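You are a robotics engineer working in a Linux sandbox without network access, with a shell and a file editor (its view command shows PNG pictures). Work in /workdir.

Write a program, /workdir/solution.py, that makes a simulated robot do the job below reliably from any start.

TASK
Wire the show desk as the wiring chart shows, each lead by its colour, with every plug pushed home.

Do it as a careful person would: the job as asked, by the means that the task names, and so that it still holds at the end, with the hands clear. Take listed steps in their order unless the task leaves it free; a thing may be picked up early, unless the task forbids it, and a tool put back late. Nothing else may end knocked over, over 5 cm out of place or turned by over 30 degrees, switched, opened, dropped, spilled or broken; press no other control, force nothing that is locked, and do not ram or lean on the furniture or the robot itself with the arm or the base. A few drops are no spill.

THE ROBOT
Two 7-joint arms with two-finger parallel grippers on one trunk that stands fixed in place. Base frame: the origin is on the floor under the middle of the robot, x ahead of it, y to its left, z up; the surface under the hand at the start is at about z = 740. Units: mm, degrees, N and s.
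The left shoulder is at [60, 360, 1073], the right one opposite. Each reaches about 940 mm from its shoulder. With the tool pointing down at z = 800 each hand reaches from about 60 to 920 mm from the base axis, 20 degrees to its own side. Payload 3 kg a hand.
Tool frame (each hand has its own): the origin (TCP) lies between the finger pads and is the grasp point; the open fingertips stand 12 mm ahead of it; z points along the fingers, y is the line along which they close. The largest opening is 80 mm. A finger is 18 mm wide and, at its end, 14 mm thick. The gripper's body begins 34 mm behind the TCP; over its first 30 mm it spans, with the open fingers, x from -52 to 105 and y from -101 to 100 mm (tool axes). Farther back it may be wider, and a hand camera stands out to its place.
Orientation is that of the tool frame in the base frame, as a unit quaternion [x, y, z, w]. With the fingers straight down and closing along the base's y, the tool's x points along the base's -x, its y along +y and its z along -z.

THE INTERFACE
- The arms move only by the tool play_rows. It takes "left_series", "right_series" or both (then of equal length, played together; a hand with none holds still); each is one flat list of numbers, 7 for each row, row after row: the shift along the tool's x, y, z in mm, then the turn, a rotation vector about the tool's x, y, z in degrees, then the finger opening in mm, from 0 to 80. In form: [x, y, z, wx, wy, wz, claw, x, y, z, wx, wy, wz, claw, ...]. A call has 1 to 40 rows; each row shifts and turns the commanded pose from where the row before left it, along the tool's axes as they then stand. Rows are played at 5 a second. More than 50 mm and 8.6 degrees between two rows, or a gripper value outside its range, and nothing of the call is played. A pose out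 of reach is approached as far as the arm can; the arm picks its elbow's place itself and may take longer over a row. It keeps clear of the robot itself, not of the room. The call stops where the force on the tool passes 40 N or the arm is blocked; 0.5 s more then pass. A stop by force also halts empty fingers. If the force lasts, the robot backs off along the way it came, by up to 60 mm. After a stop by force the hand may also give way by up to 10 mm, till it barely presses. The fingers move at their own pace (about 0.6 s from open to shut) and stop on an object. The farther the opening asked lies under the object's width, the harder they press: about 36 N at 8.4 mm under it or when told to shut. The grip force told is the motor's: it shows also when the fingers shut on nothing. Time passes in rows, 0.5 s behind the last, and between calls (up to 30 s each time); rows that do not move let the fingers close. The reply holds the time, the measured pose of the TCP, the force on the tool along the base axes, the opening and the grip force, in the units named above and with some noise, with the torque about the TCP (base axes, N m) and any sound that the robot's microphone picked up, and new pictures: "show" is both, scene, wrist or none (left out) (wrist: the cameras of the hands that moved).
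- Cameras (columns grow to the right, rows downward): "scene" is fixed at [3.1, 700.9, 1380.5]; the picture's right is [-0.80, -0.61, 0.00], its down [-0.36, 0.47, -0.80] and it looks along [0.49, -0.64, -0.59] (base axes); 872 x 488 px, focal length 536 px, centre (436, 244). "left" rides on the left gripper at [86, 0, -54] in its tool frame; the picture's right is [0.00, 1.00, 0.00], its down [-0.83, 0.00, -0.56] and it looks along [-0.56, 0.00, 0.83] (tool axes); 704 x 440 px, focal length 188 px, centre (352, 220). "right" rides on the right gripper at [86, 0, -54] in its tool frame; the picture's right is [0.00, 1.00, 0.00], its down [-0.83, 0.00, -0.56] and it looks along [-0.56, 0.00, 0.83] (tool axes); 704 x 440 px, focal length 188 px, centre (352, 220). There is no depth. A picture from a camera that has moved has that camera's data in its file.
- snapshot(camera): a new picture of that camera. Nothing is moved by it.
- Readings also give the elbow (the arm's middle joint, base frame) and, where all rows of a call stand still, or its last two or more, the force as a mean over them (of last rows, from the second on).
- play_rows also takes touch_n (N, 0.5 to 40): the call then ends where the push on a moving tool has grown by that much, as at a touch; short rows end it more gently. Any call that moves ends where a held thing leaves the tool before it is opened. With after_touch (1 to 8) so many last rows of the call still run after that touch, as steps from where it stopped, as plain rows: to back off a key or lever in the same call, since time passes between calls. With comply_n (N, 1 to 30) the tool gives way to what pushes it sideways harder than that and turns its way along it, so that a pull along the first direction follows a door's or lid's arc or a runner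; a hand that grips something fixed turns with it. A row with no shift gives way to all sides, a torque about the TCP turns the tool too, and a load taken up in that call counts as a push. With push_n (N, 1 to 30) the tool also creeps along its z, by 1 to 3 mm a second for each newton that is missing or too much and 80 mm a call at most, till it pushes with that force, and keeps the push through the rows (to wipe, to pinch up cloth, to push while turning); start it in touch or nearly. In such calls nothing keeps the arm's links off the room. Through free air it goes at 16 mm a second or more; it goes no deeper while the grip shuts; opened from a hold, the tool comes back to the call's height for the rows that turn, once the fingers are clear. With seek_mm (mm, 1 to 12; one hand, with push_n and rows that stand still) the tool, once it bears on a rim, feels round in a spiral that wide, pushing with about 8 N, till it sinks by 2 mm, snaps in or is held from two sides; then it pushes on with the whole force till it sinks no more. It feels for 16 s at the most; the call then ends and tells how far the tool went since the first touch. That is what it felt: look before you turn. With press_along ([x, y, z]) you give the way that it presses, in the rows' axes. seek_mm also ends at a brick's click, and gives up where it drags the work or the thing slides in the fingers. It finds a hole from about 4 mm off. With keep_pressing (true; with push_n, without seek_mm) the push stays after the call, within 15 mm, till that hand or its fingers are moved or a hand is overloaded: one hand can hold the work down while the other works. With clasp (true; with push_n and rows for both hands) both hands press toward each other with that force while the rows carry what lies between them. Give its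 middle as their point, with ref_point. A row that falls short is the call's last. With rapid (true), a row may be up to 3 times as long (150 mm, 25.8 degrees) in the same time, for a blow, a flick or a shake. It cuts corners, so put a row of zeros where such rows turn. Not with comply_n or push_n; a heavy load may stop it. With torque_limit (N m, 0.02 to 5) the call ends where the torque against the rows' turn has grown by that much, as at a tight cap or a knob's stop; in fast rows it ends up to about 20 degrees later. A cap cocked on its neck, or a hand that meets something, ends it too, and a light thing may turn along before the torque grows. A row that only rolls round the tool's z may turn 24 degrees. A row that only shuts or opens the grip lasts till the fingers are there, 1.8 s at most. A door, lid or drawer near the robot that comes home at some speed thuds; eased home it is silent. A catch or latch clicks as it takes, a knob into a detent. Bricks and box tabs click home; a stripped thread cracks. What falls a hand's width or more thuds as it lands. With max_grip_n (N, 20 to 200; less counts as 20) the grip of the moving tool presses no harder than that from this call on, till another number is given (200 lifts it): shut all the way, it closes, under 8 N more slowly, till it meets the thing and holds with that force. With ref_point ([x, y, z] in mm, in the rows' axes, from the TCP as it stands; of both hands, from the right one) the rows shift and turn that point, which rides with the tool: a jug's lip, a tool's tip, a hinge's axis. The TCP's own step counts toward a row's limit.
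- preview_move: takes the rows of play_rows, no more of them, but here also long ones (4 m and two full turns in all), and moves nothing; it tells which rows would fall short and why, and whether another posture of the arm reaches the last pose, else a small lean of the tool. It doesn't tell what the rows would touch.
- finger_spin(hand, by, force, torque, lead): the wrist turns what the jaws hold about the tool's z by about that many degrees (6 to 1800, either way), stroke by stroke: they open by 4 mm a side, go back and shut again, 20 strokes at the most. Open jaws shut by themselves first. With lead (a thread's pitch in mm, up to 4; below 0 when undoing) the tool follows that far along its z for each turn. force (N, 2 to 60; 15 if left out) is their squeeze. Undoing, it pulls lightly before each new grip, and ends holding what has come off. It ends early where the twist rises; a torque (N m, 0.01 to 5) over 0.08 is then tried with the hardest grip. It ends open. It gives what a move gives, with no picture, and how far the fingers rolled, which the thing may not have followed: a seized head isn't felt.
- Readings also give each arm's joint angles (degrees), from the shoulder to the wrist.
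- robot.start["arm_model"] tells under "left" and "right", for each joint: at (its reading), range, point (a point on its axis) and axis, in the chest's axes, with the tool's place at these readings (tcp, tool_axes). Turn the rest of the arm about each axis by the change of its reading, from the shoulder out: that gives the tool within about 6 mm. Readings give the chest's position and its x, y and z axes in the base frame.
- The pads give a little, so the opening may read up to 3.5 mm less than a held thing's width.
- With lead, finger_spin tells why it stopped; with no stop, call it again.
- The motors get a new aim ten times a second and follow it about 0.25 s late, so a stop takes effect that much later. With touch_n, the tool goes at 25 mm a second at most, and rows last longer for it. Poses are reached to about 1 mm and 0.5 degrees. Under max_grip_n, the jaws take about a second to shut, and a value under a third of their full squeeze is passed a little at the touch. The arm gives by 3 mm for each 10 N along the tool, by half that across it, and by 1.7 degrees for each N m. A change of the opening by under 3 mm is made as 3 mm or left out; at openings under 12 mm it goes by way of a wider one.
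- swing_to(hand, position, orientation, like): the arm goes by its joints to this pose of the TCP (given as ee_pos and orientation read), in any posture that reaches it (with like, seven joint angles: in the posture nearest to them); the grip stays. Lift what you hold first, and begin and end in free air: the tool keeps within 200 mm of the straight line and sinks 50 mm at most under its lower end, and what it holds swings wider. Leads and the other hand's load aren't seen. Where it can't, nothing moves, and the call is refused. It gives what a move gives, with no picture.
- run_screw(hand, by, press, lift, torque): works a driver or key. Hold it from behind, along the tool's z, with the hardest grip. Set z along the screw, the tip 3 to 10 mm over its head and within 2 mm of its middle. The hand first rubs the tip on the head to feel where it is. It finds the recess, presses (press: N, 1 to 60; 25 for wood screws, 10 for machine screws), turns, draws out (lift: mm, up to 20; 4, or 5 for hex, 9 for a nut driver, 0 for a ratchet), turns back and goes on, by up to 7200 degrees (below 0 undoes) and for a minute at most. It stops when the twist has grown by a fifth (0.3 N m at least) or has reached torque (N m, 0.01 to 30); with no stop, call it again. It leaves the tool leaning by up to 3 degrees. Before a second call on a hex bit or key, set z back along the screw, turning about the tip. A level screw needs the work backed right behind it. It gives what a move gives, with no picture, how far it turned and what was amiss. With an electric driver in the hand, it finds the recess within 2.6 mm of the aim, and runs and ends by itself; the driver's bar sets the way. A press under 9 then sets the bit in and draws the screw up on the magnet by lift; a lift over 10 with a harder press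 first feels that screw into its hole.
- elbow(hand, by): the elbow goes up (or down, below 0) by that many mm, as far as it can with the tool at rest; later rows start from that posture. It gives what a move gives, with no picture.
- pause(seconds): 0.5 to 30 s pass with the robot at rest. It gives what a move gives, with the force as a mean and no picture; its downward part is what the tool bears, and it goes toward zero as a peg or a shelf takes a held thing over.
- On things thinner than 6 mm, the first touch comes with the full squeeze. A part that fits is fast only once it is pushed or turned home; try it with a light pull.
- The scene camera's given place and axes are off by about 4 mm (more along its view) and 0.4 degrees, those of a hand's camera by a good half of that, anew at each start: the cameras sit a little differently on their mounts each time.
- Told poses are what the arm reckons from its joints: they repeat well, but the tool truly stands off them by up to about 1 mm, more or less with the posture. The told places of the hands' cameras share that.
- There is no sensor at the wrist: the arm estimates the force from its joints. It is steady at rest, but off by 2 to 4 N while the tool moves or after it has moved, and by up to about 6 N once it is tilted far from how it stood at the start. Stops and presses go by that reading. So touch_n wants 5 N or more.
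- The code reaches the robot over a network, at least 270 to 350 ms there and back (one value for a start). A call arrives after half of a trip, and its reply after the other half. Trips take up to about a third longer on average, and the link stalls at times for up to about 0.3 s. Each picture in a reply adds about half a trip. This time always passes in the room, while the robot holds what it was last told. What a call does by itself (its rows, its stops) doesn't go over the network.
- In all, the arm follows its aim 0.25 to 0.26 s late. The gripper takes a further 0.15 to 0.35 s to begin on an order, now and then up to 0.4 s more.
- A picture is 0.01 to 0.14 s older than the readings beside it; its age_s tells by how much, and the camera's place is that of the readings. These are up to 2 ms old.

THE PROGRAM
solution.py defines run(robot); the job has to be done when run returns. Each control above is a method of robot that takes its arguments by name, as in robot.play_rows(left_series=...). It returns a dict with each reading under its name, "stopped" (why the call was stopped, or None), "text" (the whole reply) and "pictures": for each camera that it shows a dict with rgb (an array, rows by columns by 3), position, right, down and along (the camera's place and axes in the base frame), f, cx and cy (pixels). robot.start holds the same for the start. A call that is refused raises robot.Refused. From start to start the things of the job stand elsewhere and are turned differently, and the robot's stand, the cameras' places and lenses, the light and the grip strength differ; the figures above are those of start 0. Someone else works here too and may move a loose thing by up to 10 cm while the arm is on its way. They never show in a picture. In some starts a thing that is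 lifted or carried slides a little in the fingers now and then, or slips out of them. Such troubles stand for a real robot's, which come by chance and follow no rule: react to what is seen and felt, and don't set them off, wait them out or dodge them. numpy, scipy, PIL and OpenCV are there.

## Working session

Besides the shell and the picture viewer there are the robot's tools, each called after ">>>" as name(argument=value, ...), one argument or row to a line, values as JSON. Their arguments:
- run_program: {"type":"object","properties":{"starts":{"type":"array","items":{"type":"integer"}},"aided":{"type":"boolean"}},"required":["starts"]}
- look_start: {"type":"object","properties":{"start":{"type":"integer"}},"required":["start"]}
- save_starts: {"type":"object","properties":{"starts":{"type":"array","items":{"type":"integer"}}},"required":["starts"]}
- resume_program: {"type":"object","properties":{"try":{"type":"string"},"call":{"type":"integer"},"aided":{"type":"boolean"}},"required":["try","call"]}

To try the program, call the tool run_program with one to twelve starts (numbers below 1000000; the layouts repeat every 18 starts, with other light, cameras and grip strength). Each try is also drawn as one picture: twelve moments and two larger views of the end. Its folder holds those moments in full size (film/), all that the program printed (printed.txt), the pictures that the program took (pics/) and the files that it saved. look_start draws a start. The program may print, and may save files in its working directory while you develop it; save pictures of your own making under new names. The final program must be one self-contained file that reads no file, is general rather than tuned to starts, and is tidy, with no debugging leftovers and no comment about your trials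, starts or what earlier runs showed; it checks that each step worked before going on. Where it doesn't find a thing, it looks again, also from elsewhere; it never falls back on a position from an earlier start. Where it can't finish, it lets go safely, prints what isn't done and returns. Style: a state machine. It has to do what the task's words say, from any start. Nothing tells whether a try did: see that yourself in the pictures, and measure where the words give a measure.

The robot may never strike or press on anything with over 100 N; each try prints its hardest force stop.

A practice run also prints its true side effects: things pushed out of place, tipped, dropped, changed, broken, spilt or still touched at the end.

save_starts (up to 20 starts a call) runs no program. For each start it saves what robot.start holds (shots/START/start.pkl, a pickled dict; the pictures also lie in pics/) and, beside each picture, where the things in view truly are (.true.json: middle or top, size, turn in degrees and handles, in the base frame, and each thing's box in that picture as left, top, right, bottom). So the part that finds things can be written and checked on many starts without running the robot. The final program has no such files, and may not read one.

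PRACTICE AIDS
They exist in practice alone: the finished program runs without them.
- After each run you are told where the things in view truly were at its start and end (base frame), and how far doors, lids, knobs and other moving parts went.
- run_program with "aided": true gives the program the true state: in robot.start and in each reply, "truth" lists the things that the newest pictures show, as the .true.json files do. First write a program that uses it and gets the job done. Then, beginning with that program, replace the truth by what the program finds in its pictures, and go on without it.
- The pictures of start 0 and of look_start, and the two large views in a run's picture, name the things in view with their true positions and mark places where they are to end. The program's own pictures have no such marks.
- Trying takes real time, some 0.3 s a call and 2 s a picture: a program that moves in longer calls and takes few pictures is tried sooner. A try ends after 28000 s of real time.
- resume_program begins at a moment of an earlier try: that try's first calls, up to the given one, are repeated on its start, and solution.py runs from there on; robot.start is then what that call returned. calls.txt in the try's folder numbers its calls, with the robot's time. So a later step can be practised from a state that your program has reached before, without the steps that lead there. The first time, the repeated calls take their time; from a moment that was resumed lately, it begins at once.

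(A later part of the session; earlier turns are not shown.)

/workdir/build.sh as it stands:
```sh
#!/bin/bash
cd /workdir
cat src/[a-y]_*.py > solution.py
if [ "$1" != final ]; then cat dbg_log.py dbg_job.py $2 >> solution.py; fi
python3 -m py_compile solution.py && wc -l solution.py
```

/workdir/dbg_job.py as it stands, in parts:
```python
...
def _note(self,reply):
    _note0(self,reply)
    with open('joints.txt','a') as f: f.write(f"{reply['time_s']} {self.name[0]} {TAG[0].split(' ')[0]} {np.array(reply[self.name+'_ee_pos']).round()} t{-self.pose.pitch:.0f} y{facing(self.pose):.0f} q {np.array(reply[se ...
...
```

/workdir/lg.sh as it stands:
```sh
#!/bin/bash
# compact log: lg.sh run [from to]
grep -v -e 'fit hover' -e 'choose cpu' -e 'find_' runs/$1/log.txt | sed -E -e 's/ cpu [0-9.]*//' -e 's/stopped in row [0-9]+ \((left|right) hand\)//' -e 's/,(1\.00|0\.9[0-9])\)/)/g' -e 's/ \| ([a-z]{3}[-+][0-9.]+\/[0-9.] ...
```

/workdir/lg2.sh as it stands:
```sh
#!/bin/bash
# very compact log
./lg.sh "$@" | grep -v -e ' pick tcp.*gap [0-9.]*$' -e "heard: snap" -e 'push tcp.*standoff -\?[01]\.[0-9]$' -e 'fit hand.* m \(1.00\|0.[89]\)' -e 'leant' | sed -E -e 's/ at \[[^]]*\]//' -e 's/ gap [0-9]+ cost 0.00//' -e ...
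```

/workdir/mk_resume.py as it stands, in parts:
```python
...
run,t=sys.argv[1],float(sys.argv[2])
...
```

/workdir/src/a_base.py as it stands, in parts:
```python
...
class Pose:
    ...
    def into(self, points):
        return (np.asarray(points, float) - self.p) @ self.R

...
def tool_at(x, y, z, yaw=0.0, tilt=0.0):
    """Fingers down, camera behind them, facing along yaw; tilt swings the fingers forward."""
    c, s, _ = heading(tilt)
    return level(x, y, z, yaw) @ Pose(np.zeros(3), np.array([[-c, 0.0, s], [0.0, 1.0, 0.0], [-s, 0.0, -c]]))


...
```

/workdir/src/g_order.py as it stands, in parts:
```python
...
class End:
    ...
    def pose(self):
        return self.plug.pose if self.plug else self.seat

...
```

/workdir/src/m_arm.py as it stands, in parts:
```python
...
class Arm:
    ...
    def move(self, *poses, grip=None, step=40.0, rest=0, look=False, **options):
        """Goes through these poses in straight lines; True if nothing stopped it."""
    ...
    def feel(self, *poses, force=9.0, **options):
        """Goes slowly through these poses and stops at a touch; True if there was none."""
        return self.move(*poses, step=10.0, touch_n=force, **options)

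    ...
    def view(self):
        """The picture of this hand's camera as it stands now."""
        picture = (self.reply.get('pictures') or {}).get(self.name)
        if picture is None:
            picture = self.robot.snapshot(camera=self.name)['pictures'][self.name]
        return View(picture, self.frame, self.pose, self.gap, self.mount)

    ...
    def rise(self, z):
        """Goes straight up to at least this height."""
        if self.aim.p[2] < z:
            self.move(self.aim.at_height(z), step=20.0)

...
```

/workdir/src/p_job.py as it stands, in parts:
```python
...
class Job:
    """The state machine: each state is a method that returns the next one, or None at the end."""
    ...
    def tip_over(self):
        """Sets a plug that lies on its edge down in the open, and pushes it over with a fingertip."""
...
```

```bash
cd /workdir && cat src/d_plug.py src/e_cords.py; cat dbg_log.py dbg_job.py mk_resume.py
```

```text
# ---------------------------------------------------------------------------------- the plugs
# A plug's frame has its origin in the middle of the body, x toward the tip and z up.

ON_TABLE = np.array([6.0, 6.0, 2.0, 4.0, 3.0, 12.0])    # how far a fit may stray: shifts, turns
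UNDER_HAND = np.array([4.0, 4.0, 0.3, 1.0, 1.0, 6.0])
IN_HAND = np.array([1.0, 0.4, 4.0, 1.0, 8.0, 1.5])
IN_SOCKET = np.array([6.0, 1.0, 1.0, 1.0, 2.0, 2.0])


def rod(radii_at):
    """The rims of a round solid along x, from pairs of x and radius."""
    angles = np.linspace(0, 2 * np.pi, 24, endpoint=False)
    return np.vstack([np.column_stack([np.full(24, x), r * np.cos(angles), r * np.sin(angles)])
                      for x, r in radii_at])


def body_points(kind):
    if kind.round:
        r, x = kind.width / 2, BODY / 2
        return rod([(-x, r - 0.5), (0.5 - x, r), (x - 0.5, r), (x, r - 0.5)])
    half, bevel = np.array([BODY, kind.width, kind.height]) / 2, 1.3
    return np.vstack([box([-1, 1], [-1, 1], [-1, 1]) * (half - bevel * (1 - axis)) for axis in np.eye(3)])


def tip_points(kind):
    if kind.round:
        return rod([(BODY / 2, 3.2), (BODY / 2 + kind.tip, 3.2)])
    return box([BODY / 2, BODY / 2 + kind.tip], np.array([-1, 1]) * (kind.width / 2 - 2.5),
               np.array([-1, 1]) * (kind.height / 2 - 2.5))


BOOT_POINTS = rod([(-BODY / 2, 3.4), (-BODY / 2 - BOOT, 2.6)])


@dataclass(eq=False)
class Plug:
    colour: str
    pose: Pose
    match: float = 0.0              # the share of its outline that the pictures bear out

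    @property
    def kind(self):
        return KINDS[self.colour]

    def top(self):
        """Points all over the top of the body, the boot and the tip."""
        kind, half = self.kind, BODY / 2
        across = np.linspace(-1, 1, 5)
        return self.pose.out(np.vstack([
            box(np.linspace(-half, half, 8), across * kind.width / 2, [kind.height / 2]),
            box(np.arange(-half - BOOT, half + kind.tip + 1, 3), across[::2] * 3.4, [3.4])]))


def outline_edges(view, colour, pose, span):
    """Points on the outline of a plug at this pose, and where the picture has an edge near each.

    Returns the points in the plug's frame, the outline's normals, the edges' pixels and their
    weights, or None where too little of the outline shows.
    """
    kind, paint = KINDS[colour], view.paint
    body = body_points(kind)
    corners = view.project(pose.out(body)).astype(np.float32)
    hull = cv2.convexHull(corners, returnPoints=False)[:, 0]
    if not 15 < cv2.arcLength(corners[hull], True) < 900:
        return None
    points, normals = [], []
    for a, b in zip(hull, np.roll(hull, -1)):
        du, dv = corners[b] - corners[a]
        length = np.hypot(du, dv)
        count = max(int(round(length / 1.5)), int(length > 0.7))
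        points += [body[a] + (body[b] - body[a]) * (k + 0.5) / count for k in range(count)]
        normals += [np.array([dv, -du]) / (length + 1e-9)] * count
    points, normals = np.array(points), np.array(normals)
    pixels = view.project(pose.out(points))
    covers = [view.outline(pose.out(BOOT_POINTS))]
    if colour == 'black':
        covers.append(view.outline(pose.out(tip_points(kind))))
    free = np.array([all(cv2.pointPolygonTest(cover, tuple(map(float, pixel)), True) < -1.5 for cover in covers)
                     for pixel in pixels + normals])
    hidden = ~view.open | paint.foreign(colour)
    free &= pixel_values(hidden, pixels + 1.5 * normals, 1.0) + pixel_values(hidden, pixels - normals, 1.0) < 0.2
    if free.sum() < 8:
        return None
    points, normals, pixels = points[free], normals[free], pixels[free]
    steps = np.arange(-span - 1, span + 1.01, 0.25)
    profile = pixel_values(paint.strength(colour), pixels[:, None] + steps[:, None] * normals[:, None])
    drop, steps = profile[:, :-8] - profile[:, 8:], steps[4:-4]
    peak = (drop * (1 - 0.3 * (steps / span) ** 2)).argmax(axis=1)
    height = drop[np.arange(len(peak)), peak]
    near = np.clip(drop - 0.7 * height[:, None], 0, None) * (np.abs(steps - steps[peak][:, None]) < 1.6)
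    edges = pixels + normals * ((near @ steps) / (near.sum(axis=1) + 1e-9))[:, None]
    return points, normals, edges, np.clip(height / 0.3, 0, 1) * (height > 0.1)


def fit_plug(views, colour, guess, freedom, reach=5.0):
    """Moves a plug from the guessed pose till its outline lies on the pictures' edges."""
    change, match = np.zeros(7), 0.0      # the pose's change, and the outline's swell in pixels
    freedom = np.append(freedom, 0.4)
    for span in (reach, reach, 3.0, 2.0, 2.0):
        found = [(view, outline_edges(view, colour, guess.nudged(change[:6]), span)) for view in views]
        found = [(view, *edges) for view, edges in found if edges]
        if not found:
            return Plug(colour, guess)
        weight = np.concatenate([edges[-1] for edges in found])

        def misses(x):
            pose = guess.nudged(x[:6])
            return x[6] + np.concatenate([((view.project(pose.out(points)) - edges) * normals).sum(axis=1)
                                          for view, points, normals, edges, _ in found])

        change = least_squares(lambda x: np.concatenate([misses(x) * weight / 0.7, x / freedom]),
                               change, loss='soft_l1', xtol=1e-3, ftol=1e-3, max_nfev=8).x
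        match = np.mean(weight * (np.abs(misses(change)) < 1.0))
    return Plug(colour, guess.nudged(change[:6]), match)


def body_share(views, plug):
    """How much of the plug's body shows its colour."""
    inside = box(np.linspace(-11, 11, 7), np.linspace(-1, 1, 3) * (plug.kind.width / 2 - 3), [0])
    return colour_share(views, plug.colour, plug.pose.out(inside), 0.5).mean()


def tail_share(views, plug):
    """How well the pictures show a cord of the plug's colour behind it and none ahead of it."""
    steps = np.arange(3.0, 28.0, 2.0)
    bends = np.arange(-4, 5)[:, None] * 2.0 * (np.clip(steps - BOOT, 0, None) / 18) ** 1.5
    line = np.stack(np.broadcast_arrays(BODY / 2 + steps, bends, -steps / 12), axis=-1)
    behind, ahead = (colour_share(views, plug.colour, plug.pose.out(line * [way, 1, 1]), 0.5).mean(axis=1).max()
                     for way in (-1, 1))
    return behind - 0.5 * ahead


def plug_template(kind, yaw, cell):
    """Weights for a map seen from above that favour a body with a cord behind it and nothing around it."""
    steps = np.arange(-40.0, 41.0, cell)
    x, y, _ = level(0, 0, 0, yaw).into(box(steps, steps, [0])).T
    parts = ((1.0, outside(x, y, -12, 12, kind.width / 2 - 2)),
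             (-0.6, outside(x, np.abs(y) - kind.width / 2 - 4, -12, 12, 0)),
             (0.5, outside(x, y, -37, -17, 0)), (-0.3, outside(x, y, 17, 21, 0)))
    parts = [(weight, np.clip(1 - distance / cell, 0, 1)) for weight, distance in parts]
    return sum(weight * part / part.sum() for weight, part in parts).reshape(len(steps), -1)


def find_plugs(views, colour, area):
    """The loose plugs of this colour in this area of the table, best first."""
    kind, yaws = KINDS[colour], np.arange(0, 360, 6)
    points = area.grid(kind.height / 2)
    share = colour_share(views, colour, points)
    scores = np.array([cv2.filter2D(share, -1, plug_template(kind, yaw, area.cell)) for yaw in yaws])
    score = scores.max(axis=0)
    peaks = np.argwhere((score > 0.65) & (score == ndimage.maximum_filter(score, int(18 / area.cell))))
    plugs = []
    for row, col in sorted(peaks, key=lambda peak: -score[tuple(peak)])[:7]:
        plug = fit_plug(views, colour, level(*points[row, col], yaws[scores[:, row, col].argmax()]), ON_TABLE)
        reverse = Plug(colour, plug.pose.nudged([0, 0, 0, 0, 0, 180]), plug.match)
        plug = max(plug, reverse, key=lambda way: tail_share(views, way))
        if (plug.match > 0.55 and kind.height / 2 - 3 < plug.pose.p[2] < 24 and plug.pose.p[0] < -10
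                and body_share(views, plug) > 0.6 and tail_share(views, plug) > 0.2):
            plugs.append(plug)
    plugs.sort(key=lambda plug: -plug.match)
    return [plug for k, plug in enumerate(plugs)
            if all(outside(*better.pose.into(plug.pose.p)[:2], -BODY, BODY, 0) > 8 for better in plugs[:k])]


# ---------------------------------------------------------------------------------- the cords

class Area:
    """The part of the table before the devices that one arm looks after, as a grid."""
    cell = 2.0

    def __init__(self, side):
        self.xs = np.arange(-330.0, -7.0, self.cell)
        self.ys = np.arange(-340.0, 340.0, self.cell) + 220.0 * side

    def grid(self, z):
        return np.stack(np.broadcast_arrays(self.xs[:, None], self.ys, z), axis=-1)

    def cells(self, points):
        """The (column, row) places of these points in the grid."""
        return (points[..., [1, 0]] - [self.ys[0], self.xs[0]]) / self.cell

    def tally(self, points, values):
        """For each cell, the sum of the values of the points in it and next to it."""
        sums = np.zeros((len(self.xs), len(self.ys)))
        np.add.at(sums, tuple(np.round(self.cells(points)).astype(int).T[::-1]), values)
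        return ndimage.convolve(sums, disc(3), mode='constant')


def without_specks(mask):
    parts, _ = ndimage.label(ndimage.binary_dilation(mask))
    return mask & (np.bincount(parts.ravel(), mask.ravel()) >= 18)[parts]


def lead_pixels(view, colour):
    """The pixels of this colour; for black, thin dark lines too."""
    mask = view.paint.masks[colour]
    if colour == 'black':
        light = view.paint.rgb.max(axis=2)
        mask = mask | view.open & (light < 0.62 * cv2.morphologyEx(light, cv2.MORPH_CLOSE, disc(9)))
    return mask


def colour_codes(view, points):
    """One bit for each colour that the view shows at a point, and the top bit where it can't see."""
    image = np.where(view.open, 0, 128).astype(np.uint8)
    for bit, colour in enumerate(COLOURS):
        image |= cv2.dilate(lead_pixels(view, colour).astype(np.uint8), disc(3)) << bit
    pixels = view.project(points)
    return ndimage.map_coordinates(image, [pixels[..., 1], pixels[..., 0]], order=0, cval=128)


def best_depths(views, colour, points):
    """Those of the points at which the views agree best on this colour, along each line of sight."""
    pixels, shown = [view.project(points) for view in views], []
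    for view, at in zip(views, pixels):
        soft = cv2.GaussianBlur(lead_pixels(view, colour).astype(np.float32), (0, 0), 1.3)
        shown.append(pixel_values(soft / np.maximum(cv2.dilate(soft, disc(7)), 0.3), at))
    score = np.maximum(shown, 0.3).mean(axis=0) - 0.015 * np.sqrt(points[:, 2])
    keep = score > np.where(points[:, 0] < -240, 0.3, 0.5)
    for view, at, seen in zip(views, pixels, shown):
        best = np.zeros(view.grey.shape, np.float32)
        index = tuple(np.clip(np.round(at[:, ::-1]).astype(int), 0, np.array(best.shape) - 1).T)
        np.maximum.at(best, index, score)
        keep &= (seen < 0.5) | (score > cv2.dilate(best, disc(3))[index] - 0.06)
    return points[keep]


class Cords:
    """Where each lead lies or hangs, as a map of its colour's cells and their heights."""

    def __init__(self, views, area):
        self.area = area
        space = np.stack([area.grid(z) for z in np.arange(CORD_RADIUS, 90.0, 2.5)])
        space = space[space[..., 2] < SOCKET_HEIGHT + 6 - 0.55 * space[..., 0]]
        codes = [colour_codes(view, space) for view in views]
        possible = np.all(codes, axis=0)
        space, codes = space[possible], [code[possible] for code in codes]
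        needed = np.where((space[:, 2] == CORD_RADIUS) & (space[:, 0] < -240), 1, 2)
        self.points, self.maps = {}, {}
        for bit, colour in enumerate(COLOURS):
            points = best_depths(views, colour, space[sum(code >> bit & 1 for code in codes) >= needed])
            count, total = (area.tally(points, values) for values in (1.0, points[:, 2]))
            height = total / np.maximum(count, 1)
            self.maps[colour] = without_specks(count > 0)
            self.points[colour] = area.grid(np.where(height < 4.5, CORD_RADIUS, height))[self.maps[colour]]

    def trace(self, plug, length):
        """Follows the cord from this plug's boot; returns poses 5 mm apart that face along it."""
        ridge = ndimage.gaussian_filter(self.maps[plug.colour].astype(np.float32), 1.0)
        covered = np.any(list(self.maps.values()), axis=0)
        gain = np.maximum(np.minimum(ridge / 0.3, 1) + 0.5 * ridge, 0.5 * covered) - 0.5
        bends = np.arange(-32.0, 33.0, 8.0)
        paths = np.array([[[*plug.pose.out([-BODY / 2 - BOOT, 0, 0])[:2], plug.pose.yaw + 180]]])
        scores, best = np.zeros(1), (0.0, [])
        for _ in range(int(length / 5)):
            steps = (paths[:, -1:] + box([0], [0], bends)).reshape(-1, 3)
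            steps += 5 * heading(steps[:, 2])
            totals = (scores[:, None] - (bends / 45) ** 2).ravel() + pixel_values(gain, self.area.cells(steps))
            order = np.argsort(-totals)
            _, distinct = np.unique(np.round(steps[order] / [2, 2, 16]), axis=0, return_index=True)
            keep = order[np.sort(distinct)[:80]]
            paths, scores = np.hstack([paths[keep // len(bends)], steps[keep, None]]), totals[keep]
            if scores[0] > best[0]:
                best = (scores[0], paths[0, 1:])
        return [level(x, y, 0, yaw) for x, y, yaw in best[1]]

    def far_end(self, plug):
        """A guess at the plug at the other end of this one's cord; None if little of the cord shows."""
        path = self.trace(plug, CORD_LENGTH + BOOT + BODY)
        if len(path) < 20:
            return None
        return Plug(plug.colour, path[-1].nudged([-BODY / 2, 0, plug.kind.height / 2, 0, 0, 0]))

    def drop_shadows(self, plugs):
        """Shadows look black, too: puts the cord that runs from these plugs in place of the black points."""
        dark, cord = self.points['black'], [NOTHING]
        for path in filter(None, (self.trace(plug, CORD_LENGTH) for plug in plugs)):
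            near = np.array([np.hypot(*(dark - step.p)[:, :2].T) < 3 for step in path])
            seen = np.flatnonzero(near.any(axis=1))
            if len(seen):
                heights = np.interp(range(len(path)), seen, [dark[near[k], 2].mean() for k in seen])
                cord += [step.out(box([0], [-2.5, 2.5], [z])) for step, z in zip(path, heights)]
        self.points['black'] = np.vstack(cord)

    def around(self, plug, tail=30.0):
        """For each colour, its points without this plug itself and the first stretch of its cord."""
        kind, half = plug.kind, BODY / 2
        own = self.points[plug.colour]
        x, y, _ = plug.pose.into(own).T
        margin = outside(x, y, -half - BOOT, half, kind.width / 2)
        keep = margin > 7
        for step in self.trace(plug, tail):
            keep &= np.hypot(*(own - step.p)[:, :2].T) > 7
        # Its own cord doesn't show on the plug, but where it comes up to both sides it lies across it.
        sides = [own[keep & (margin < 14) & (x > -half - BOOT) & (way * y > 0)] for way in (-1, 1)]
        across = np.linspace(*(side.mean(axis=0) for side in sides), 20) if min(map(len, sides)) > 5 else NOTHING
        return {**self.points, plug.colour: np.vstack([own[keep], across * [1, 1, 0] + [0, 0, plug.pose.p[2] + 8]])}


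def guess_cord(first, second, bend_y):
    """The likely run of a cord between two plug poses: a V with its bend at this y.

    Returns its points, and how unsure each is.
    """
    a, b = (pose.out([[-BODY / 2 - BOOT, 0, 0], [-BODY / 2 - BOOT - 10, 0, 0]]) for pose in (first, second))
    bends = box(min(a[1, 0], b[1, 0]) - np.arange(0.0, 220.0, 4.0), [bend_y], [0])
    lengths = np.linalg.norm(bends - a[1], axis=1) + np.linalg.norm(bends - b[1], axis=1)
    corners = np.vstack([a, bends[np.abs(lengths - CORD_LENGTH).argmin()], b[::-1]])
    run = np.append(0, np.cumsum(np.linalg.norm(np.diff(corners, axis=0), axis=1)))
    along = np.linspace(0, run[-1], 81)
    points = np.column_stack([np.interp(along, run, corners[:, k]) for k in range(3)])
    sag = np.maximum(first.p[2] - 0.3 * along, second.p[2] - 0.3 * along[::-1])
    points[:, 2] = np.maximum(sag, CORD_RADIUS)
    return points, 2.0 + 0.06 * np.minimum(along, along[::-1])


import json as _json, sys as _sys, time as _time
_view0=Arm.view
TAG=['']
def _view(self):
    v=_view0(self)
    cam=self.frame@v.told
    with open('views.jsonl','a') as f:
        f.write(_json.dumps(dict(hand=self.name,tag=TAG[0],t=self.reply['time_s'],cam=cam.p.tolist(),along=cam.R[:,2].tolist(),p=v.tool.p.tolist(),R=v.tool.R.tolist(),gap=v.gap,mount=list(map(float,self.mount)),
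            frame=[*self.frame.p.tolist(),self.frame.yaw],truth=[t for t in self.reply.get('truth',[]) if 'plug' in t['name']]))+'\n')
    NV[0]+=1
    return v
NV=[0]; NC=[0]
Arm.view=_view

def _log(*a):
    with open('log.txt','a') as f: f.write(' '.join(str(x) for x in a)+'\n')
np.set_printoptions(precision=1,suppress=True,linewidth=200)
_play0=Arm._arrive
def _play(self,reply,end):
    ok=_play0(self,reply,end)
    extra=[l for l in self.reply['text'].split('\n') if l.startswith(('heard','the ','stopped')) ]
    extra=[e.replace('the commanded pose is now the measured one','').replace('tool went since the first touch','').replace('it sank and bears again, or is held from two sides','sank')[:130] for e in extra]
    if extra: _log('     !',self.reply['time_s'],self.pose.p,'F',self.reply[self.name+'_force'],'gap',self.gap,extra)
    elif self.off_by(end)[0]>3 or self.off_by(end)[1]>2: _log('     ! short',self.reply['time_s'],self.pose.p,np.array(self.off_by(end)))
    return ok
Arm._arrive=_play
_note0=Arm._note
def _note(self,reply):
    _note0(self,reply)
    with open('joints.txt','a') as f: f.write(f"{reply['time_s']} {self.name[0]} {TAG[0].split(' ')[0]} {np.array(reply[self.name+'_ee_pos']).round()} t{-self.pose.pitch:.0f} y{facing(self.pose):.0f} q {np.array(reply[self.name+'_joint angles']).round()} e {np.array(reply[self.name+'_elbow']).round()}\n".replace('. ',' ').replace('.]',']'))
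Arm._note=_note
_fit0=fit_plug
def fit_plug(views,colour,guess,freedom,*a,**k):
    r=_fit0(views,colour,guess,freedom,*a,**k)
    d=guess.inverse()@r.pose
    if freedom is IN_HAND or freedom is UNDER_HAND:
        _log('     fit','hand' if freedom is IN_HAND else 'hover',d.p,Rotation.from_matrix(d.R).as_rotvec(degrees=True),'m %.2f'%r.match,'v',NV[0]-1)
    if freedom is IN_SOCKET: SEAT.append(f'{colour[:3]}{d.p[0]:+.1f}/{r.match:.2f}/{body_share(views,r):.2f}')
    return r
SEAT=[]
def _nm(e): return ('K' if e.colour=='black' else e.colour[0].upper())+e.name[0]
def _run(self):
    state=self.find_desk; n=0
    while state:
        name=state.__name__; TAG[0]=name+(' '+_nm(self.end) if self.end else ''); t0=_time.process_time()
        state=state(); a=self.arm; n+=1
        s=f"{a.reply['time_s'] if a else 0} {name}"
        if name=='find_chart': s+=f' {self.chart}'
        if name=='find_sockets': s+=' '+' '.join(f'{x.frame.p} {x.frame.yaw:.2f} {x.mount}' for x in self.arms)+' '+' '.join(f'{_nm(e)}{e.y:.1f}' for e in self.ends)
        if name=='survey':
            s+=f' v{NV[0]-3} '+' '.join(f'{_nm(e)}'+('=' if e.home else f'({e.plug.pose.p[0]:.0f},{e.plug.pose.p[1]:.0f},{e.plug.pose.p[2]:.1f},{e.plug.pose.yaw:.0f},{e.plug.match:.2f})' if e.plug else '?') for e in self.ends if e.arm is a)+' | '+' '.join(SEAT); SEAT.clear()
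        if name=='choose' and state in (self.pick,self.tug):
            g=self.grasp; P=self.planner
            s+=f' {_nm(self.end)} try{self.end.tries}'
            if g: s+=f' at {g.tool.p} yaw {wrap(facing(g.tool)):.0f} tilt {-g.tool.pitch:.0f} gap {g.gap:.0f} cost {g.cost:.2f}'+(f' TUG to {g.path[-1].p}' if g.on_cord else ' RETREAT' if g.path else '')+(' UNDER' if P.under_a_cord(self.end) else '')
            s+=' | '+' '.join(f'{_nm(e)}:'+(f'{x.cost:.1f}' if x else 'X') for e,x in P.grasps.items() if not x or x.cost>0)
        if name in ('pick','push','tug','lay_down','tip_over','square_up'): s+=f' tcp {a.pose.p} yaw {facing(a.pose):.1f} tilt {-a.pose.pitch:.1f} gap {a.gap}'
        if name=='push': s+=f' standoff {self.standoff():.1f}'
        if name in ('survey','choose'): s+=f' cpu {_time.process_time()-t0:.1f}'
        if not (name in('lift','carry','line_up','let_go') and state.__name__ in ('carry','line_up','push','survey')): _log(s,'->',state.__name__ if state else None)
        if n>330: break
    left=[_nm(e) for e in self.ends if not e.home]
    _log('END',left); print('left:',left)
Job.run=_run
# mk_resume.py run time [exp.py]: builds solution.py so that it goes on from the survey that ended at that time
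import sys,json,re,os
run,t=sys.argv[1],float(sys.argv[2])
V=[json.loads(l) for l in open(f'runs/{run}/views.jsonl')]; L=open(f'runs/{run}/log.txt').read().split('\n')
arms={h:[(v['frame'],v['mount']) for v in V if v['hand']==h][-1] for h in('left','right')}
sy={n:float(y) for n,y in re.findall(r'([A-Z][md])(-?[0-9.]+)',[l for l in L if 'find_sockets' in l and 'survey' in l][0])}
home=set()
for l in L:
    m=re.match(r'([0-9.]+) (survey|choose|push)',l)
    if not m or float(m.group(1))>t+.01: continue
    if m.group(2)=='survey':
        for n,v in re.findall(r'([A-Z][md])([(=?])',l.split('|')[0]): (home.add if v=='=' else home.discard)(n)
    if m.group(2)=='choose': cur=l.split()[2]
    if m.group(2)=='push' and 'let_go' in l: home.add(cur)
hand=[l.split()[1] for l in open(f'runs/{run}/joints.txt') if float(l.split()[0])<=t+.01][-1]
open('v/resume.py','w').write(f'''
def _restore(self):
    CN=dict(Y='yellow',G='green',R='red',O='orange',K='black',B='blue')
    for a in self.arms:
        fr,mo={arms}[a.name]; a.frame=level(*fr); a.mount=np.array(mo); a._note(self.robot.start); a.aim=a.pose
    for c in 'YGROKB':
        p=[End(CN[c],n,self.arms[c in 'OKB'],{sy}[c+n[0]]) for n in ('mixer','device')]; p[0].partner,p[1].partner=p[1],p[0]; self.ends+=p
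    for e in self.ends:
        if _nm(e) in {sorted(home)}: e.home=True; e.tries=1; e.plug=Plug(e.colour,e.seat)
    self.arm=self.arms[{hand=='r'}]
    return getattr(self,START[0])
START=['survey']
Job.find_desk=_restore
'''+(open(sys.argv[3]).read() if sys.argv[3:] else ''))
os.system('./build.sh dbg v/resume.py')
print([l[:90] for l in open(f'runs/{run}/calls.txt') if f'{t:.1f}' in l],sorted(home),hand)
```

```bash
cd /workdir && ./lg.sh 021_start66 780 850 | grep -v short; sed -n '345,362p' runs/021_start66/calls.txt | cut -c1-200; echo; ./lg.sh 021_start66 1180 1250 | grep -v short;  sed -n '514,530p' runs/021_start66/calls.txt | cut -c1-200; cat sv.py | head -40
```

```text
781.2 pick tcp [ -17.5 -172.6 40.9] yaw -4.3 tilt 4.0 gap 16.1 -> square_up
782.2 square_up tcp [ -18.2 -174.5 39.3] yaw 0.1 tilt 8.3 gap 16.1 -> push
 ! 790.8 [ -16.5 -174.5 39.3] F [-0.4, 1.3, 1.0] gap 16.1 ['the right : [1.6, -0.1, 0.1]', ': sank; ']
793.0 push tcp [ -16.1 -174.4 38.9] yaw 0.1 tilt 6.3 gap 16.1 standoff -0.5
808.6 survey v97 Om= Od= Km= Kd= Bm(-66,-137,16.8,-21,0.75) Bd=
808.6 choose Bm try2 at [-139.2 -98.5 14.3] yaw -29 tilt 8 gap 12 cost 1.90 TUG to [-206.9 -141. 21.3] UNDER | Gd:X Bm:X -> tug
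 ! 819.2 [-139.3 -97.9 17. ] F [-1.8, -0.9, 3.0] gap 12.0 [": TOUCH
820.8 tug tcp [-139.3 -99. 17. ] yaw -29.3 tilt 8.0 gap 0.0
 ! 827.5 [-46.9 -84.7 148.8] F [-1.4, -8.7, -7.7] gap 21.9 [': the force on the tool passed its limit at 48 N (the readings are from after the stop); ']
834.9 survey v100 Om= Od(-12,-170,30.0,-8,0.81) Km= Kd= Bm? Bd= -> survey
846.3 survey v103 Om= Od(-18,-172,33.4,-8) Km= Kd= Bm? Bd(-15,-354,33.0,-0,0.86) -> survey
345 801.1 s play_rows
346 803.4 s swing_to
347 804.7 s play_rows
348 807.4 s swing_to
349 808.6 s play_rows
350 814.2 s swing_to
351 816.0 s play_rows
352 819.2 s play_rows
353 820.8 s play_rows
354 822.3 s play_rows
355 824.0 s play_rows
356 826.2 s swing_to
357 827.5 s play_rows
358 829.6 s swing_to
359 831.7 s play_rows
360 833.6 s swing_to
361 834.9 s play_rows
362 838.2 s swing_to

1188.9 push tcp [ -16.2 -354. 38.2] yaw -0.8 tilt 6.0 gap 20.3 standoff -0.2
1203.4 survey v143 Om= Od= Km= Kd= Bm(-105,-165,11.9,107,0.58) Bd=
1203.4 choose Bm try4 at [ -79. -209.9 14.3] yaw -5 tilt 8 gap 25 cost 2.47 TUG to [-194.8 -305.3 21.3] UNDER | Bm:X -> tug
 ! 1219.4 [-140.7 -261.1 22.1] F [1.6, -0.2, -0.6] gap 3.0 [": TOUCH
1219.4 tug tcp [-140.7 -261.1 22.1] yaw -64.5 tilt 8.2 gap 3.0
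 ! 1226.2 [ -60.6 -293.3 122.5] F [1.2, 16.9, -8.4] gap 1.9 ['stopped (right hand): the force on the tool passed its limit at 60 N (the readings are from after the stop); ']
 ! 1227.4 [ -57.4 -281.8 124.5] F [2.4, 18.9, -2.4] gap 20.7 [': the force on the tool passed its limit at 56 N (the readings are from after the stop); ']
 ! 1229.2 [-124. -230.1 137.4] F [20.4, -3.6, -23.6] gap 12.5 ['stopped (right hand): the force on the tool passed its limit at 52 N (the readings are from after the stop); ']
 ! 1230.4 [-128.8 -226.1 137.9] F [23.4, 0.3, -18.3] gap 37.6 [': the force on the tool passed its limit at 66 N (the readings are from after the stop); ']
1234.7 survey v146 Om= Od= Km= Kd= Bm(-139,-220,6.1,67,0.77) Bd=
1234.7 choose Bm try5 at [-140.4 -222.9 16. ] yaw 67 tilt 16 gap 30 cost 0.00
1241.6 pick tcp [-140.1 -222.6 62.8] yaw 66.9 tilt 16.2 gap 29.6 -> survey
514 1202.2 s swing_to
515 1203.4 s play_rows
516 1208.0 s swing_to
517 1209.9 s play_rows
518 1212.7 s play_rows
519 1214.5 s play_rows
520 1219.4 s play_rows
521 1221.1 s play_rows
522 1222.8 s play_rows
523 1223.8 s play_rows
524 1226.2 s swing_to
525 1227.4 s play_rows
526 1229.2 s swing_to
527 1230.4 s play_rows
528 1232.6 s swing_to
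529 1234.7 s play_rows
530 1239.5 s swing_to
# usage: sv.py run out idx... [-c cols -s scale]
import sys,argparse
from dev import *
a=argparse.ArgumentParser();a.add_argument('run');a.add_argument('out');a.add_argument('idx',nargs='+',type=int);a.add_argument('-c',type=int,default=3);a.add_argument('-s',type=float,default=1);a.add_argument('--crop',default=None)
a=a.parse_args()
V=run_views(a.run)
ims=[]
for i in a.idx:
    im=np.ascontiguousarray(u8(mview(V[i]))[::-1,::-1])
    if a.crop:
        l,t,r,b=map(int,a.crop.split(',')); im=np.ascontiguousarray(im[t:b,l:r])
    if a.s!=1: im=cv2.resize(im,None,fx=a.s,fy=a.s,interpolation=cv2.INTER_AREA if a.s<1 else cv2.INTER_CUBIC)
    cv2.putText(im,f"{i} {V[i]['t']} {V[i]['tag']}",(3,12),0,0.42,(255,0,255),1,cv2.LINE_AA)
    ims.append(im)
sheet(ims,a.out,a.c,rot=False)
```

```bash
cd /workdir && python3 sv.py 021_start66 v/a.png 97 98 100 101 143 144 -c 2 -s 1 && ls runs/021_start66 runs/021_start66/film | head -40
```

```text
runs/021_start66:
calls.txt
film
film.png
joints.txt
log.txt
pics
printed.txt
solution.py
views.jsonl

runs/021_start66/film:
00_0s.png
01_48s.png
02_87s.png
03_145s.png
04_225s.png
05_355s.png
06_498s.png
07_696s.png
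08_863s.png
09_1068s.png
10_1250s.png
11_1466s.png
```

View /workdir/v/a.png

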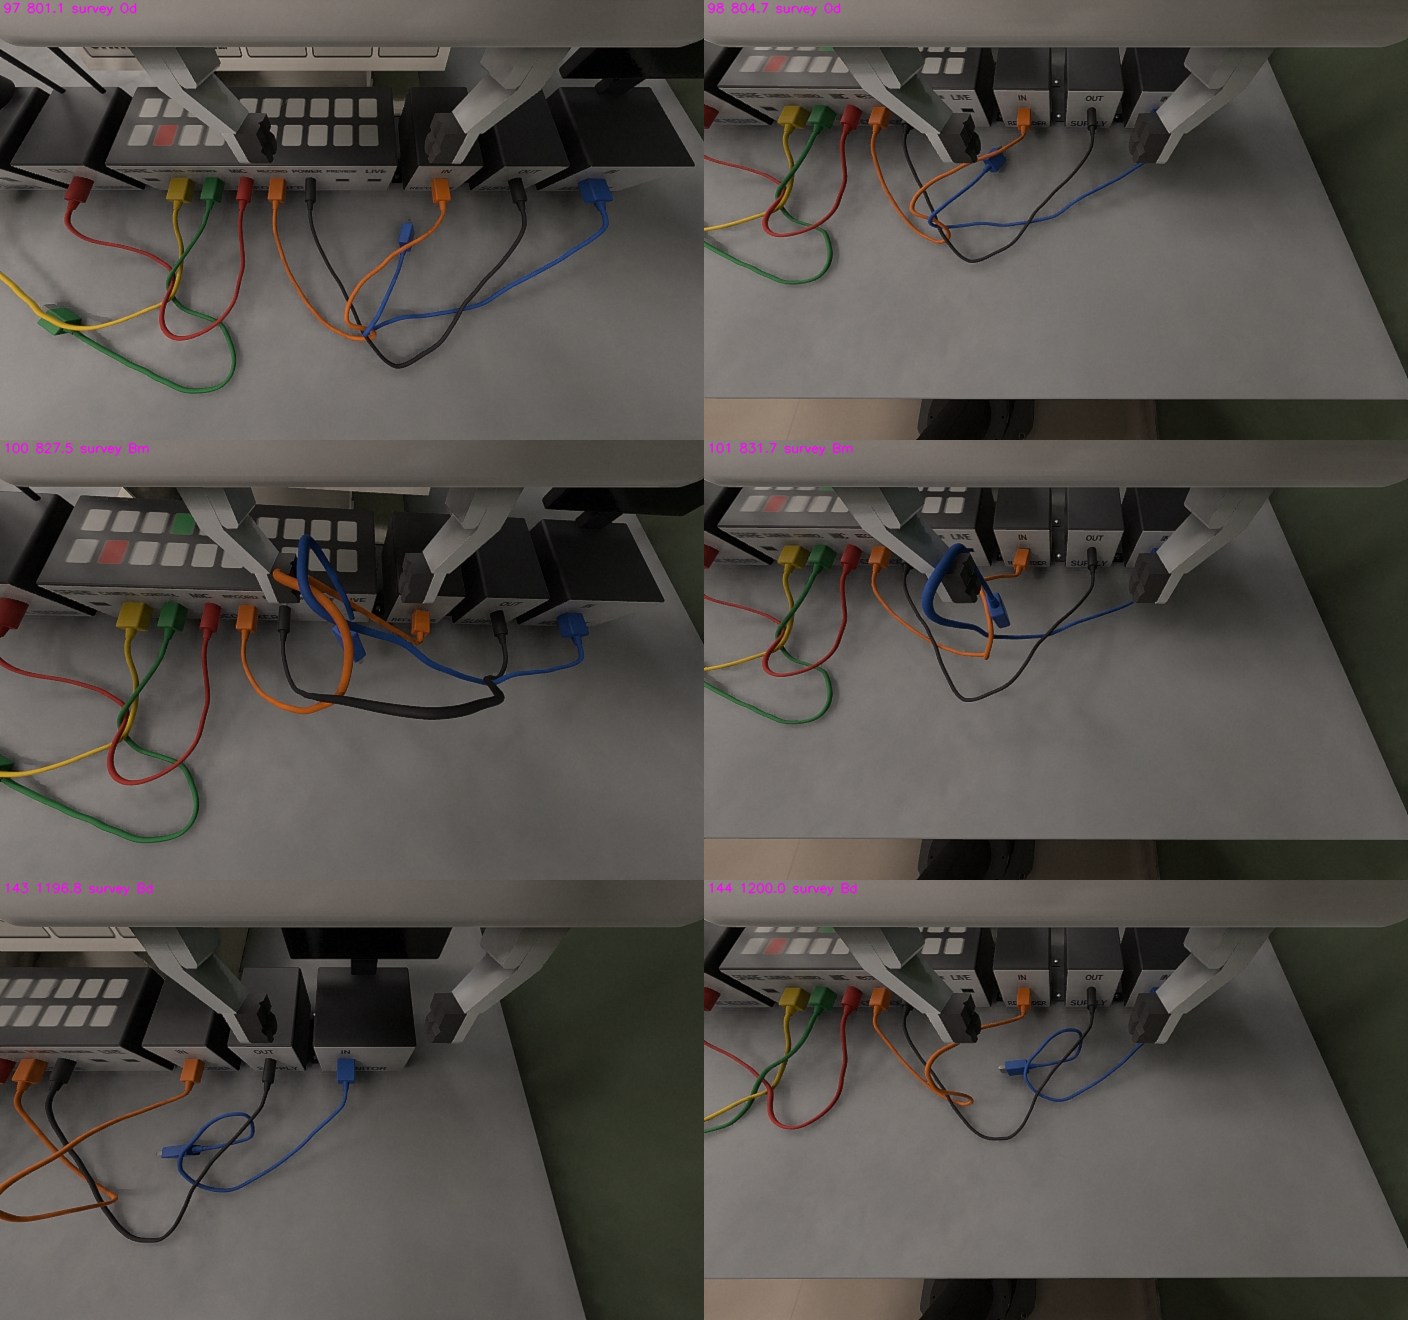

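```bash
cd /workdir && ./lg2.sh 021_start55 690 1010 | grep -v short | head -50; cat exp_tip.py; grep -n 'survey v' runs/021_start55/log.txt | awk '$1 ~ /:927/' | cut -c1-200
```

```text
690.3 pick tcp [-16.2 397.9 37.8] yaw 3.0 tilt 9.1 gap 20.1 -> square_up
 ! 691.6 [-16.2 397.9 37.9] F [-0.1, 2.8, 0.2] gap 20.1 [": TOUCH
691.6 square_up tcp [-16.2 397.9 37.9] yaw 2.9 tilt 8.8 gap 20.1 -> push
 ! 699.7 [-15.2 399.1 38. ] F [0.4, 0.4, -1.0] gap 20.1 ['the left : [1.1, 1.1, 0.3]', ': sank; ']
717.0 v84 Gm(-27,351,7.0,-12) Gd(-57,373,5.3,0,0.89)
717.0 > Gd try1 yaw 56 gap 12 cost 2.06 TUG to [-222.3 234.3 21.3] UNDER | Gm:X Gd:X -> tug
734.7 tug tcp [-222. 234.4 15.8] yaw 77.2 tilt 7.9 gap 2.6
751.0 v87 Gm(-50,361,6.5,20) Gd(-87,367,5.9,35,0.84)
751.0 > Gm try2 yaw 36 tilt -10 gap 12 cost 3.01 TUG to [-234.3 356.4 21.6] UNDER | Gm:X Gd:X -> tug
 ! 761.5 [-123.6 343.1 18.6] F [0.0, 1.9, 0.9] gap 11.6 [": TOUCH
761.5 tug tcp [-123.6 343.1 18.6] yaw 36.3 tilt -9.9 gap 11.6
775.4 v90 Gm(-84,365,8.2,-157,0.72) Gd(-53,369,6.1,23)
775.4 > Gd try2 yaw 47 gap 12 cost 1.70 TUG to [-237.4 258.4 21.3] UNDER | Gm:X Gd:X -> tug
790.7 tug tcp [-237.2 258.8 16.1] yaw 47.3 tilt 8.1 gap 2.6
807.9 v93 Gm(-115,360,6.3,25) Gd(-60,370,6.1,29)
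807.9 > Gm try3 yaw 25 tilt 7 gap 22 cost 0.58 UNDER | Gm:0.6 Gd:X
867.0 v98 Gd(-62,380,6.9,38)
867.0 > Gd try3 yaw -94 gap 12 cost 1.84 TUG to [-197.4 68.9 21.3] UNDER | Gd:X -> tug
886.4 tug tcp [-198.3 68.4 16. ] yaw -74.4 tilt 7.8 gap 2.3
903.9 v101 Gd(-194,279,9.4,118,0.57)
903.9 > Gd try4 yaw -38 gap 12 cost 3.49 TUG to [-220.7 137.1 21.3] UNDER | Gd:X -> tug
 ! 913.1 [-166.1 232.8 19.5] F [0.8, 0.3, 1.1] gap 11.9 [": TOUCH
913.1 tug tcp [-166.1 232.8 19.5] yaw -37.7 tilt 7.8 gap 11.9
927.4 v104 Gd(-194,279,9.6,119)
927.4 > Gd try5 yaw 101 tilt 7 gap 32 cost 0.60 UNDER | Gd:0.6
940.5 pick tcp [-193. 275.8 18.6] yaw -258.6 tilt 7.3 gap 12.9 -> tip_over
 ! 949.7 [-174.1 374.8 19.3] F [0.0, 0.2, 0.0] gap 12.9 [": TOUCH
954.9 tip_over tcp [-174. 348.2 29.9] yaw -0.0 tilt 7.8 gap 30.0
969.6 v108 Gd(-159,360,8.7,53)
969.6 > Gd try6 yaw 53 tilt 4 UNDER
982.5 pick tcp [-160.4 357.2 14.7] yaw 53.1 tilt 4.7 gap 13.2 -> tip_over
 ! 990.5 [-173.1 377.6 20.8] F [0.3, -0.4, -0.9] gap 12.9 [": TOUCH
995.5 tip_over tcp [-172.6 404.3 30.6] yaw 0.2 tilt 8.1 gap 30.0
1010.0 v112 Gd(-164,407,7.9,61,0.86)
1010.0 > Gd try7 yaw 61 tilt 9 UNDER
def _tip(self):
    arm,end=self.arm,self.end
    def show(tag):
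        F=arm.reply['left_force']; st=arm.reply['stopped']
        r=self.robot.play_rows(left_series=[0,0,0,0,0,0,arm.grip],show='both'); arm._note(r); arm.view()
        T=[t for t in r.get('truth',[]) if 'green plug' in t['name'] and t['centre'][1]>100][0]
        L=[t for t in r.get('truth',[]) if 'green lead' in t['name']][0]
        print(tag,arm.pose.p.round(),np.round(F[2]),str(st)[:9],arm.frame.into(T['centre']).round(),T['yaw'],T['foot_top_z'],L.get('foot_top_z'))
        return arm.frame.into(T['centre'])
    arm.rise(80)
    yaw=70
    def at(z,roll): return level(-150,350,z,yaw).nudged([0,0,0,roll,0,0])@tool_at(0,0,0,0,8)
    arm.move(at(110,0),step=20); show('up')
    arm.move(at(115,ROLL/2),at(115,ROLL),step=20); show('rolled')
    arm.move(at(78,np.sign(ROLL)*60),step=10); show('low')
    arm.move(grip=40,rest=3); show('open')
    arm.move(at(120,np.sign(ROLL)*60),at(120,0),step=20); show('off')
    N[0]+=1; globals()['ROLL']=-ROLL
    return self.survey if N[0]<2 else None
ROLL=90; N=[0]
Job.tip_over=_tip; Job.tip_over.__name__='tip_over'
143:927.4 survey v104 Ym= Yd= Gm= Gd(-194,279,9.6,119,0.95) Rm= Rd= | yel-0.3/0.99/1.00 yel+1.3/1.00/1.00 gre-0.3/1.00/1.00 gre+0.0/0.00/0.00 red-0.4/1.00/1.00 red+0.7/0.99/1.00 cpu 2.2 -> choose
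```

```bash
cd /workdir && python3 sv.py 021_start55 v/a.png 104 105 109 113 -c 2 -s 1; ./lg2.sh 021_start55 80 700 | grep -e ' > ' -e ' v[0-9]' | head -50
```

```text
81.0 v15 Om(-146,-95,5.9,-13) Od(-173,-151,7.3,-10) Km(-86,-18,5.1,28) Kd(-61,-74,5.5,26) Bm(-47,-250,7.6,-32) Bd(-79,-301,7.9,-32)
97.2 v18 Ym(-81,201,6.9,-3) Yd(-86,260,6.6,-7) Gm(-111,303,7.0,8) Gd(-105,361,6.5,11) Rm(-77,49,8.8,24) Rd(-102,103,8.4,24)
97.2 > Yd try1 yaw -7 tilt 6 | Om:0.5 Od:0.7 Bm:0.3
143.7 v23 Ym(-81,205,7.2,-38) Gm(-53,333,7.3,-44) Gd(-78,366,8.2,-41,0.77) Rm(-77,48,8.4,24) Rd(-102,103,8.1,24)
143.7 > Ym try1 yaw -38 | Gm:X Gd:0.6 Om:0.5 Od:0.7 Bm:0.3
194.1 v28 Gm(-26,340,6.7,-20) Gd(-59,372,5.6,-4,0.84) Rm(-77,49,8.6,23) Rd(-102,103,8.3,24)
194.1 > Rd try1 yaw 24 tilt 7 | Gm:X Gd:X Om:0.5 Od:0.7 Bm:0.3
242.7 v33 Gm(-26,340,6.8,-20) Gd(-59,372,5.7,-5,0.84) Rm(-76,60,9.0,-41)
242.7 > Rm try1 yaw -35 tilt 7 gap 26 cost 0.10 | Gm:X Gd:X Rm:0.1 Om:0.5 Od:0.7 Bm:0.3
292.5 v38 Gm(-26,340,6.7,-20) Gd(-59,372,6.1,-5,0.84)
308.1 v41 Om(-146,-95,5.9,-12) Od(-173,-151,7.2,-10) Km(-87,-18,5.3,28) Kd(-61,-74,5.6,26) Bm(-47,-250,7.6,-32) Bd(-79,-301,7.7,-31)
308.1 > Bd try1 yaw -31 tilt 7 | Gm:X Gd:X Om:0.3 Od:X Bm:0.3
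354.2 v46 Om(-146,-95,5.6,-12) Od(-172,-152,6.3,-8) Km(-86,-19,5.2,28) Kd(-61,-75,5.6,26) Bm(-46,-253,7.4,-2)
354.2 > Bm try1 yaw -2 tilt 7 | Gm:X Gd:X Om:0.5 Od:0.5
400.3 v51 Om(-146,-95,6.0,-12) Od(-172,-152,6.6,-8) Km(-86,-19,5.6,28) Kd(-61,-75,6.1,26)
400.3 > Km try1 yaw 28 | Gm:X Gd:X Om:0.5 Od:0.5 Kd:X
446.6 v56 Om(-147,-89,5.9,-29) Od(-168,-147,6.2,-25) Kd(-36,-74,5.9,23)
446.6 > Kd try1 yaw -1 gap 12 cost 1.20 TUG to [-263. -94.7 21.3] UNDER | Gm:X Gd:X Om:0.5 Kd:X -> tug
481.4 v59 Om(-150,-79,5.8,-33) Od(-168,-147,6.1,-20) Kd(-74,-131,6.4,-21)
481.4 > Kd try2 yaw -21 tilt 7 gap 18 cost 0.18 UNDER | Gm:X Gd:X Om:0.3 Kd:0.2
532.3 v64 Om(-137,-93,6.0,-14) Od(-161,-152,6.1,-20)
532.3 > Od try1 yaw -20 tilt 9 gap 26 cost 0.54 RETREAT UNDER | Gm:X Gd:X Om:0.3 Od:0.5
582.1 v69 Om(-86,-79,5.7,-8)
582.1 > Om try1 yaw -8 tilt 7 gap 22 cost 0.08 UNDER | Gm:X Gd:X Om:0.1
631.9 v74
647.8 v77 Gm(-26,340,6.9,-21) Gd(-59,372,5.7,-5,0.84)
647.8 > Gm try1 yaw 41 gap 19 cost 1.34 TUG to [-212.7 253.1 21.3] UNDER | Gm:X Gd:X -> tug
679.7 v80 Yd(-14,397,30.7,3) Gm(-27,350,6.9,-9) Gd(-58,373,4.0,-2,0.77)
679.7 > Yd try2 yaw 3 tilt 9 | Gm:X Gd:X
```

View /workdir/v/a.png

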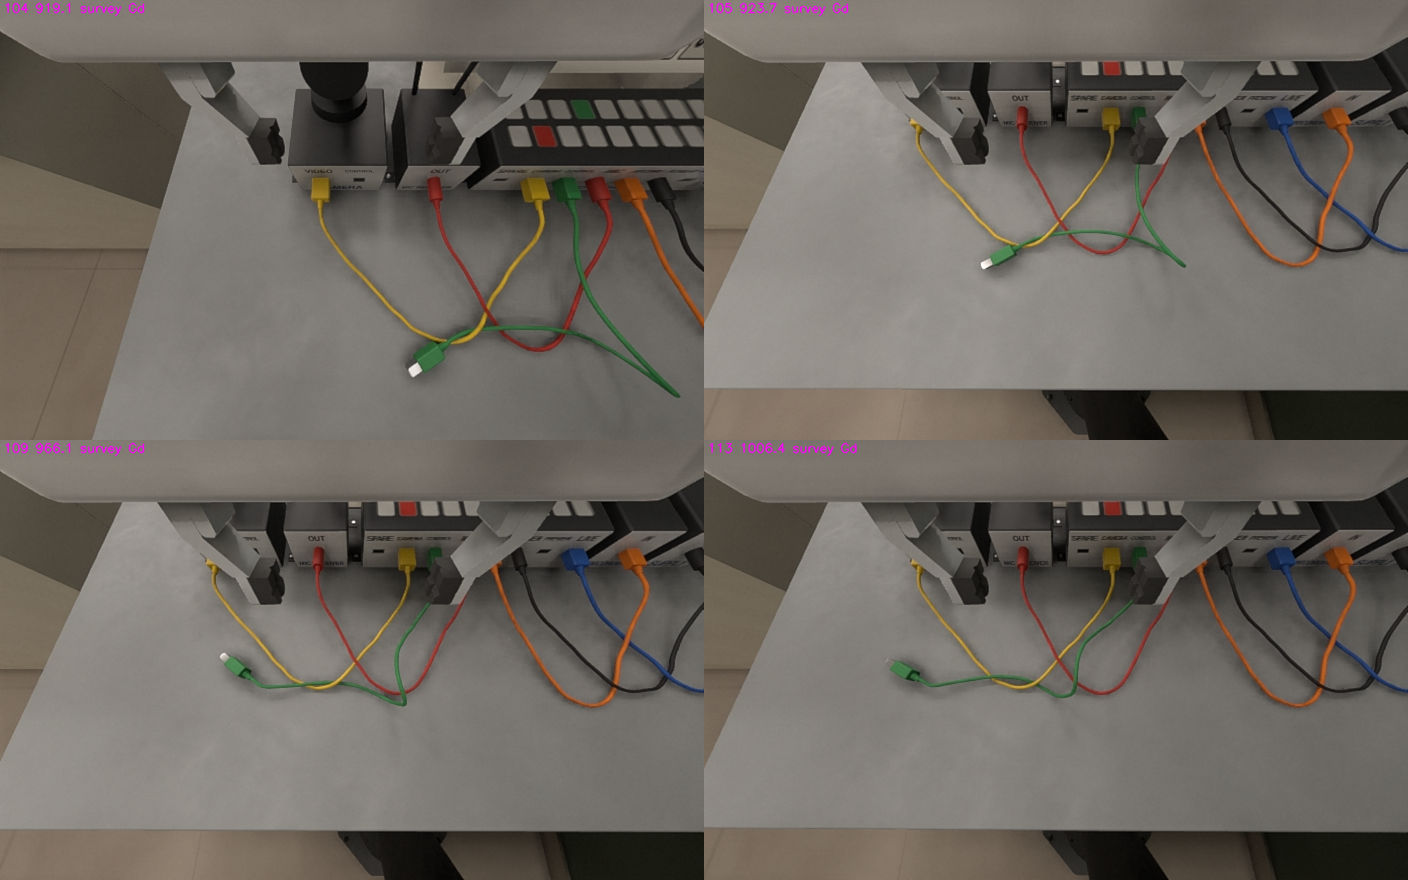

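```bash
cd /workdir && cat > exp_tip.py <<'EOF'
def _tip(self):
    arm,end=self.arm,self.end
    def show(tag):
        F=arm.reply['left_force']; st=arm.reply['stopped']
        r=self.robot.play_rows(left_series=[0,0,0,0,0,0,arm.grip],show='both'); arm._note(r); arm.view()
        T=[t for t in r.get('truth',[]) if 'green plug' in t['name'] and t['centre'][1]>100]
        T=max(T,key=lambda t:t['centre'][1])
        L=[t for t in r.get('truth',[]) if 'green lead' in t['name']][0]
        print(tag,arm.pose.p.round(),np.round(F[2]),str(st)[:9],arm.frame.into(T['centre']).round(),T['yaw'],T['foot_top_z'],L.get('foot_top_z'))
    arm.rise(80)
    way=WAYS[N[0]]; N[0]+=1
    for x,y,yaw in way:
        arm.move(tool_at(x,y,80,yaw,8),step=20); show('via')
    arm.feel(tool_at(x,y,17,yaw,8)); show('low')
    arm.move(grip=30,rest=3); show('open')
    arm.rise(90)
    return self.survey if N[0]<len(WAYS) else None
WAYS=[[(-75,310,0)],[(-70,170,0),(-75,310,0)],[(-100,440,60),(-100,420,0)]]; N=[0]
Job.tip_over=_tip; Job.tip_over.__name__='tip_over'
EOF
python3 mk_resume.py 021_start55 927.4 exp_tip.py
```

```text
1600 solution.py
['386 927.4 s play_rows\n'] ['Bd', 'Bm', 'Gm', 'Kd', 'Km', 'Od', 'Om', 'Rd', 'Rm', 'Yd', 'Ym'] l
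```

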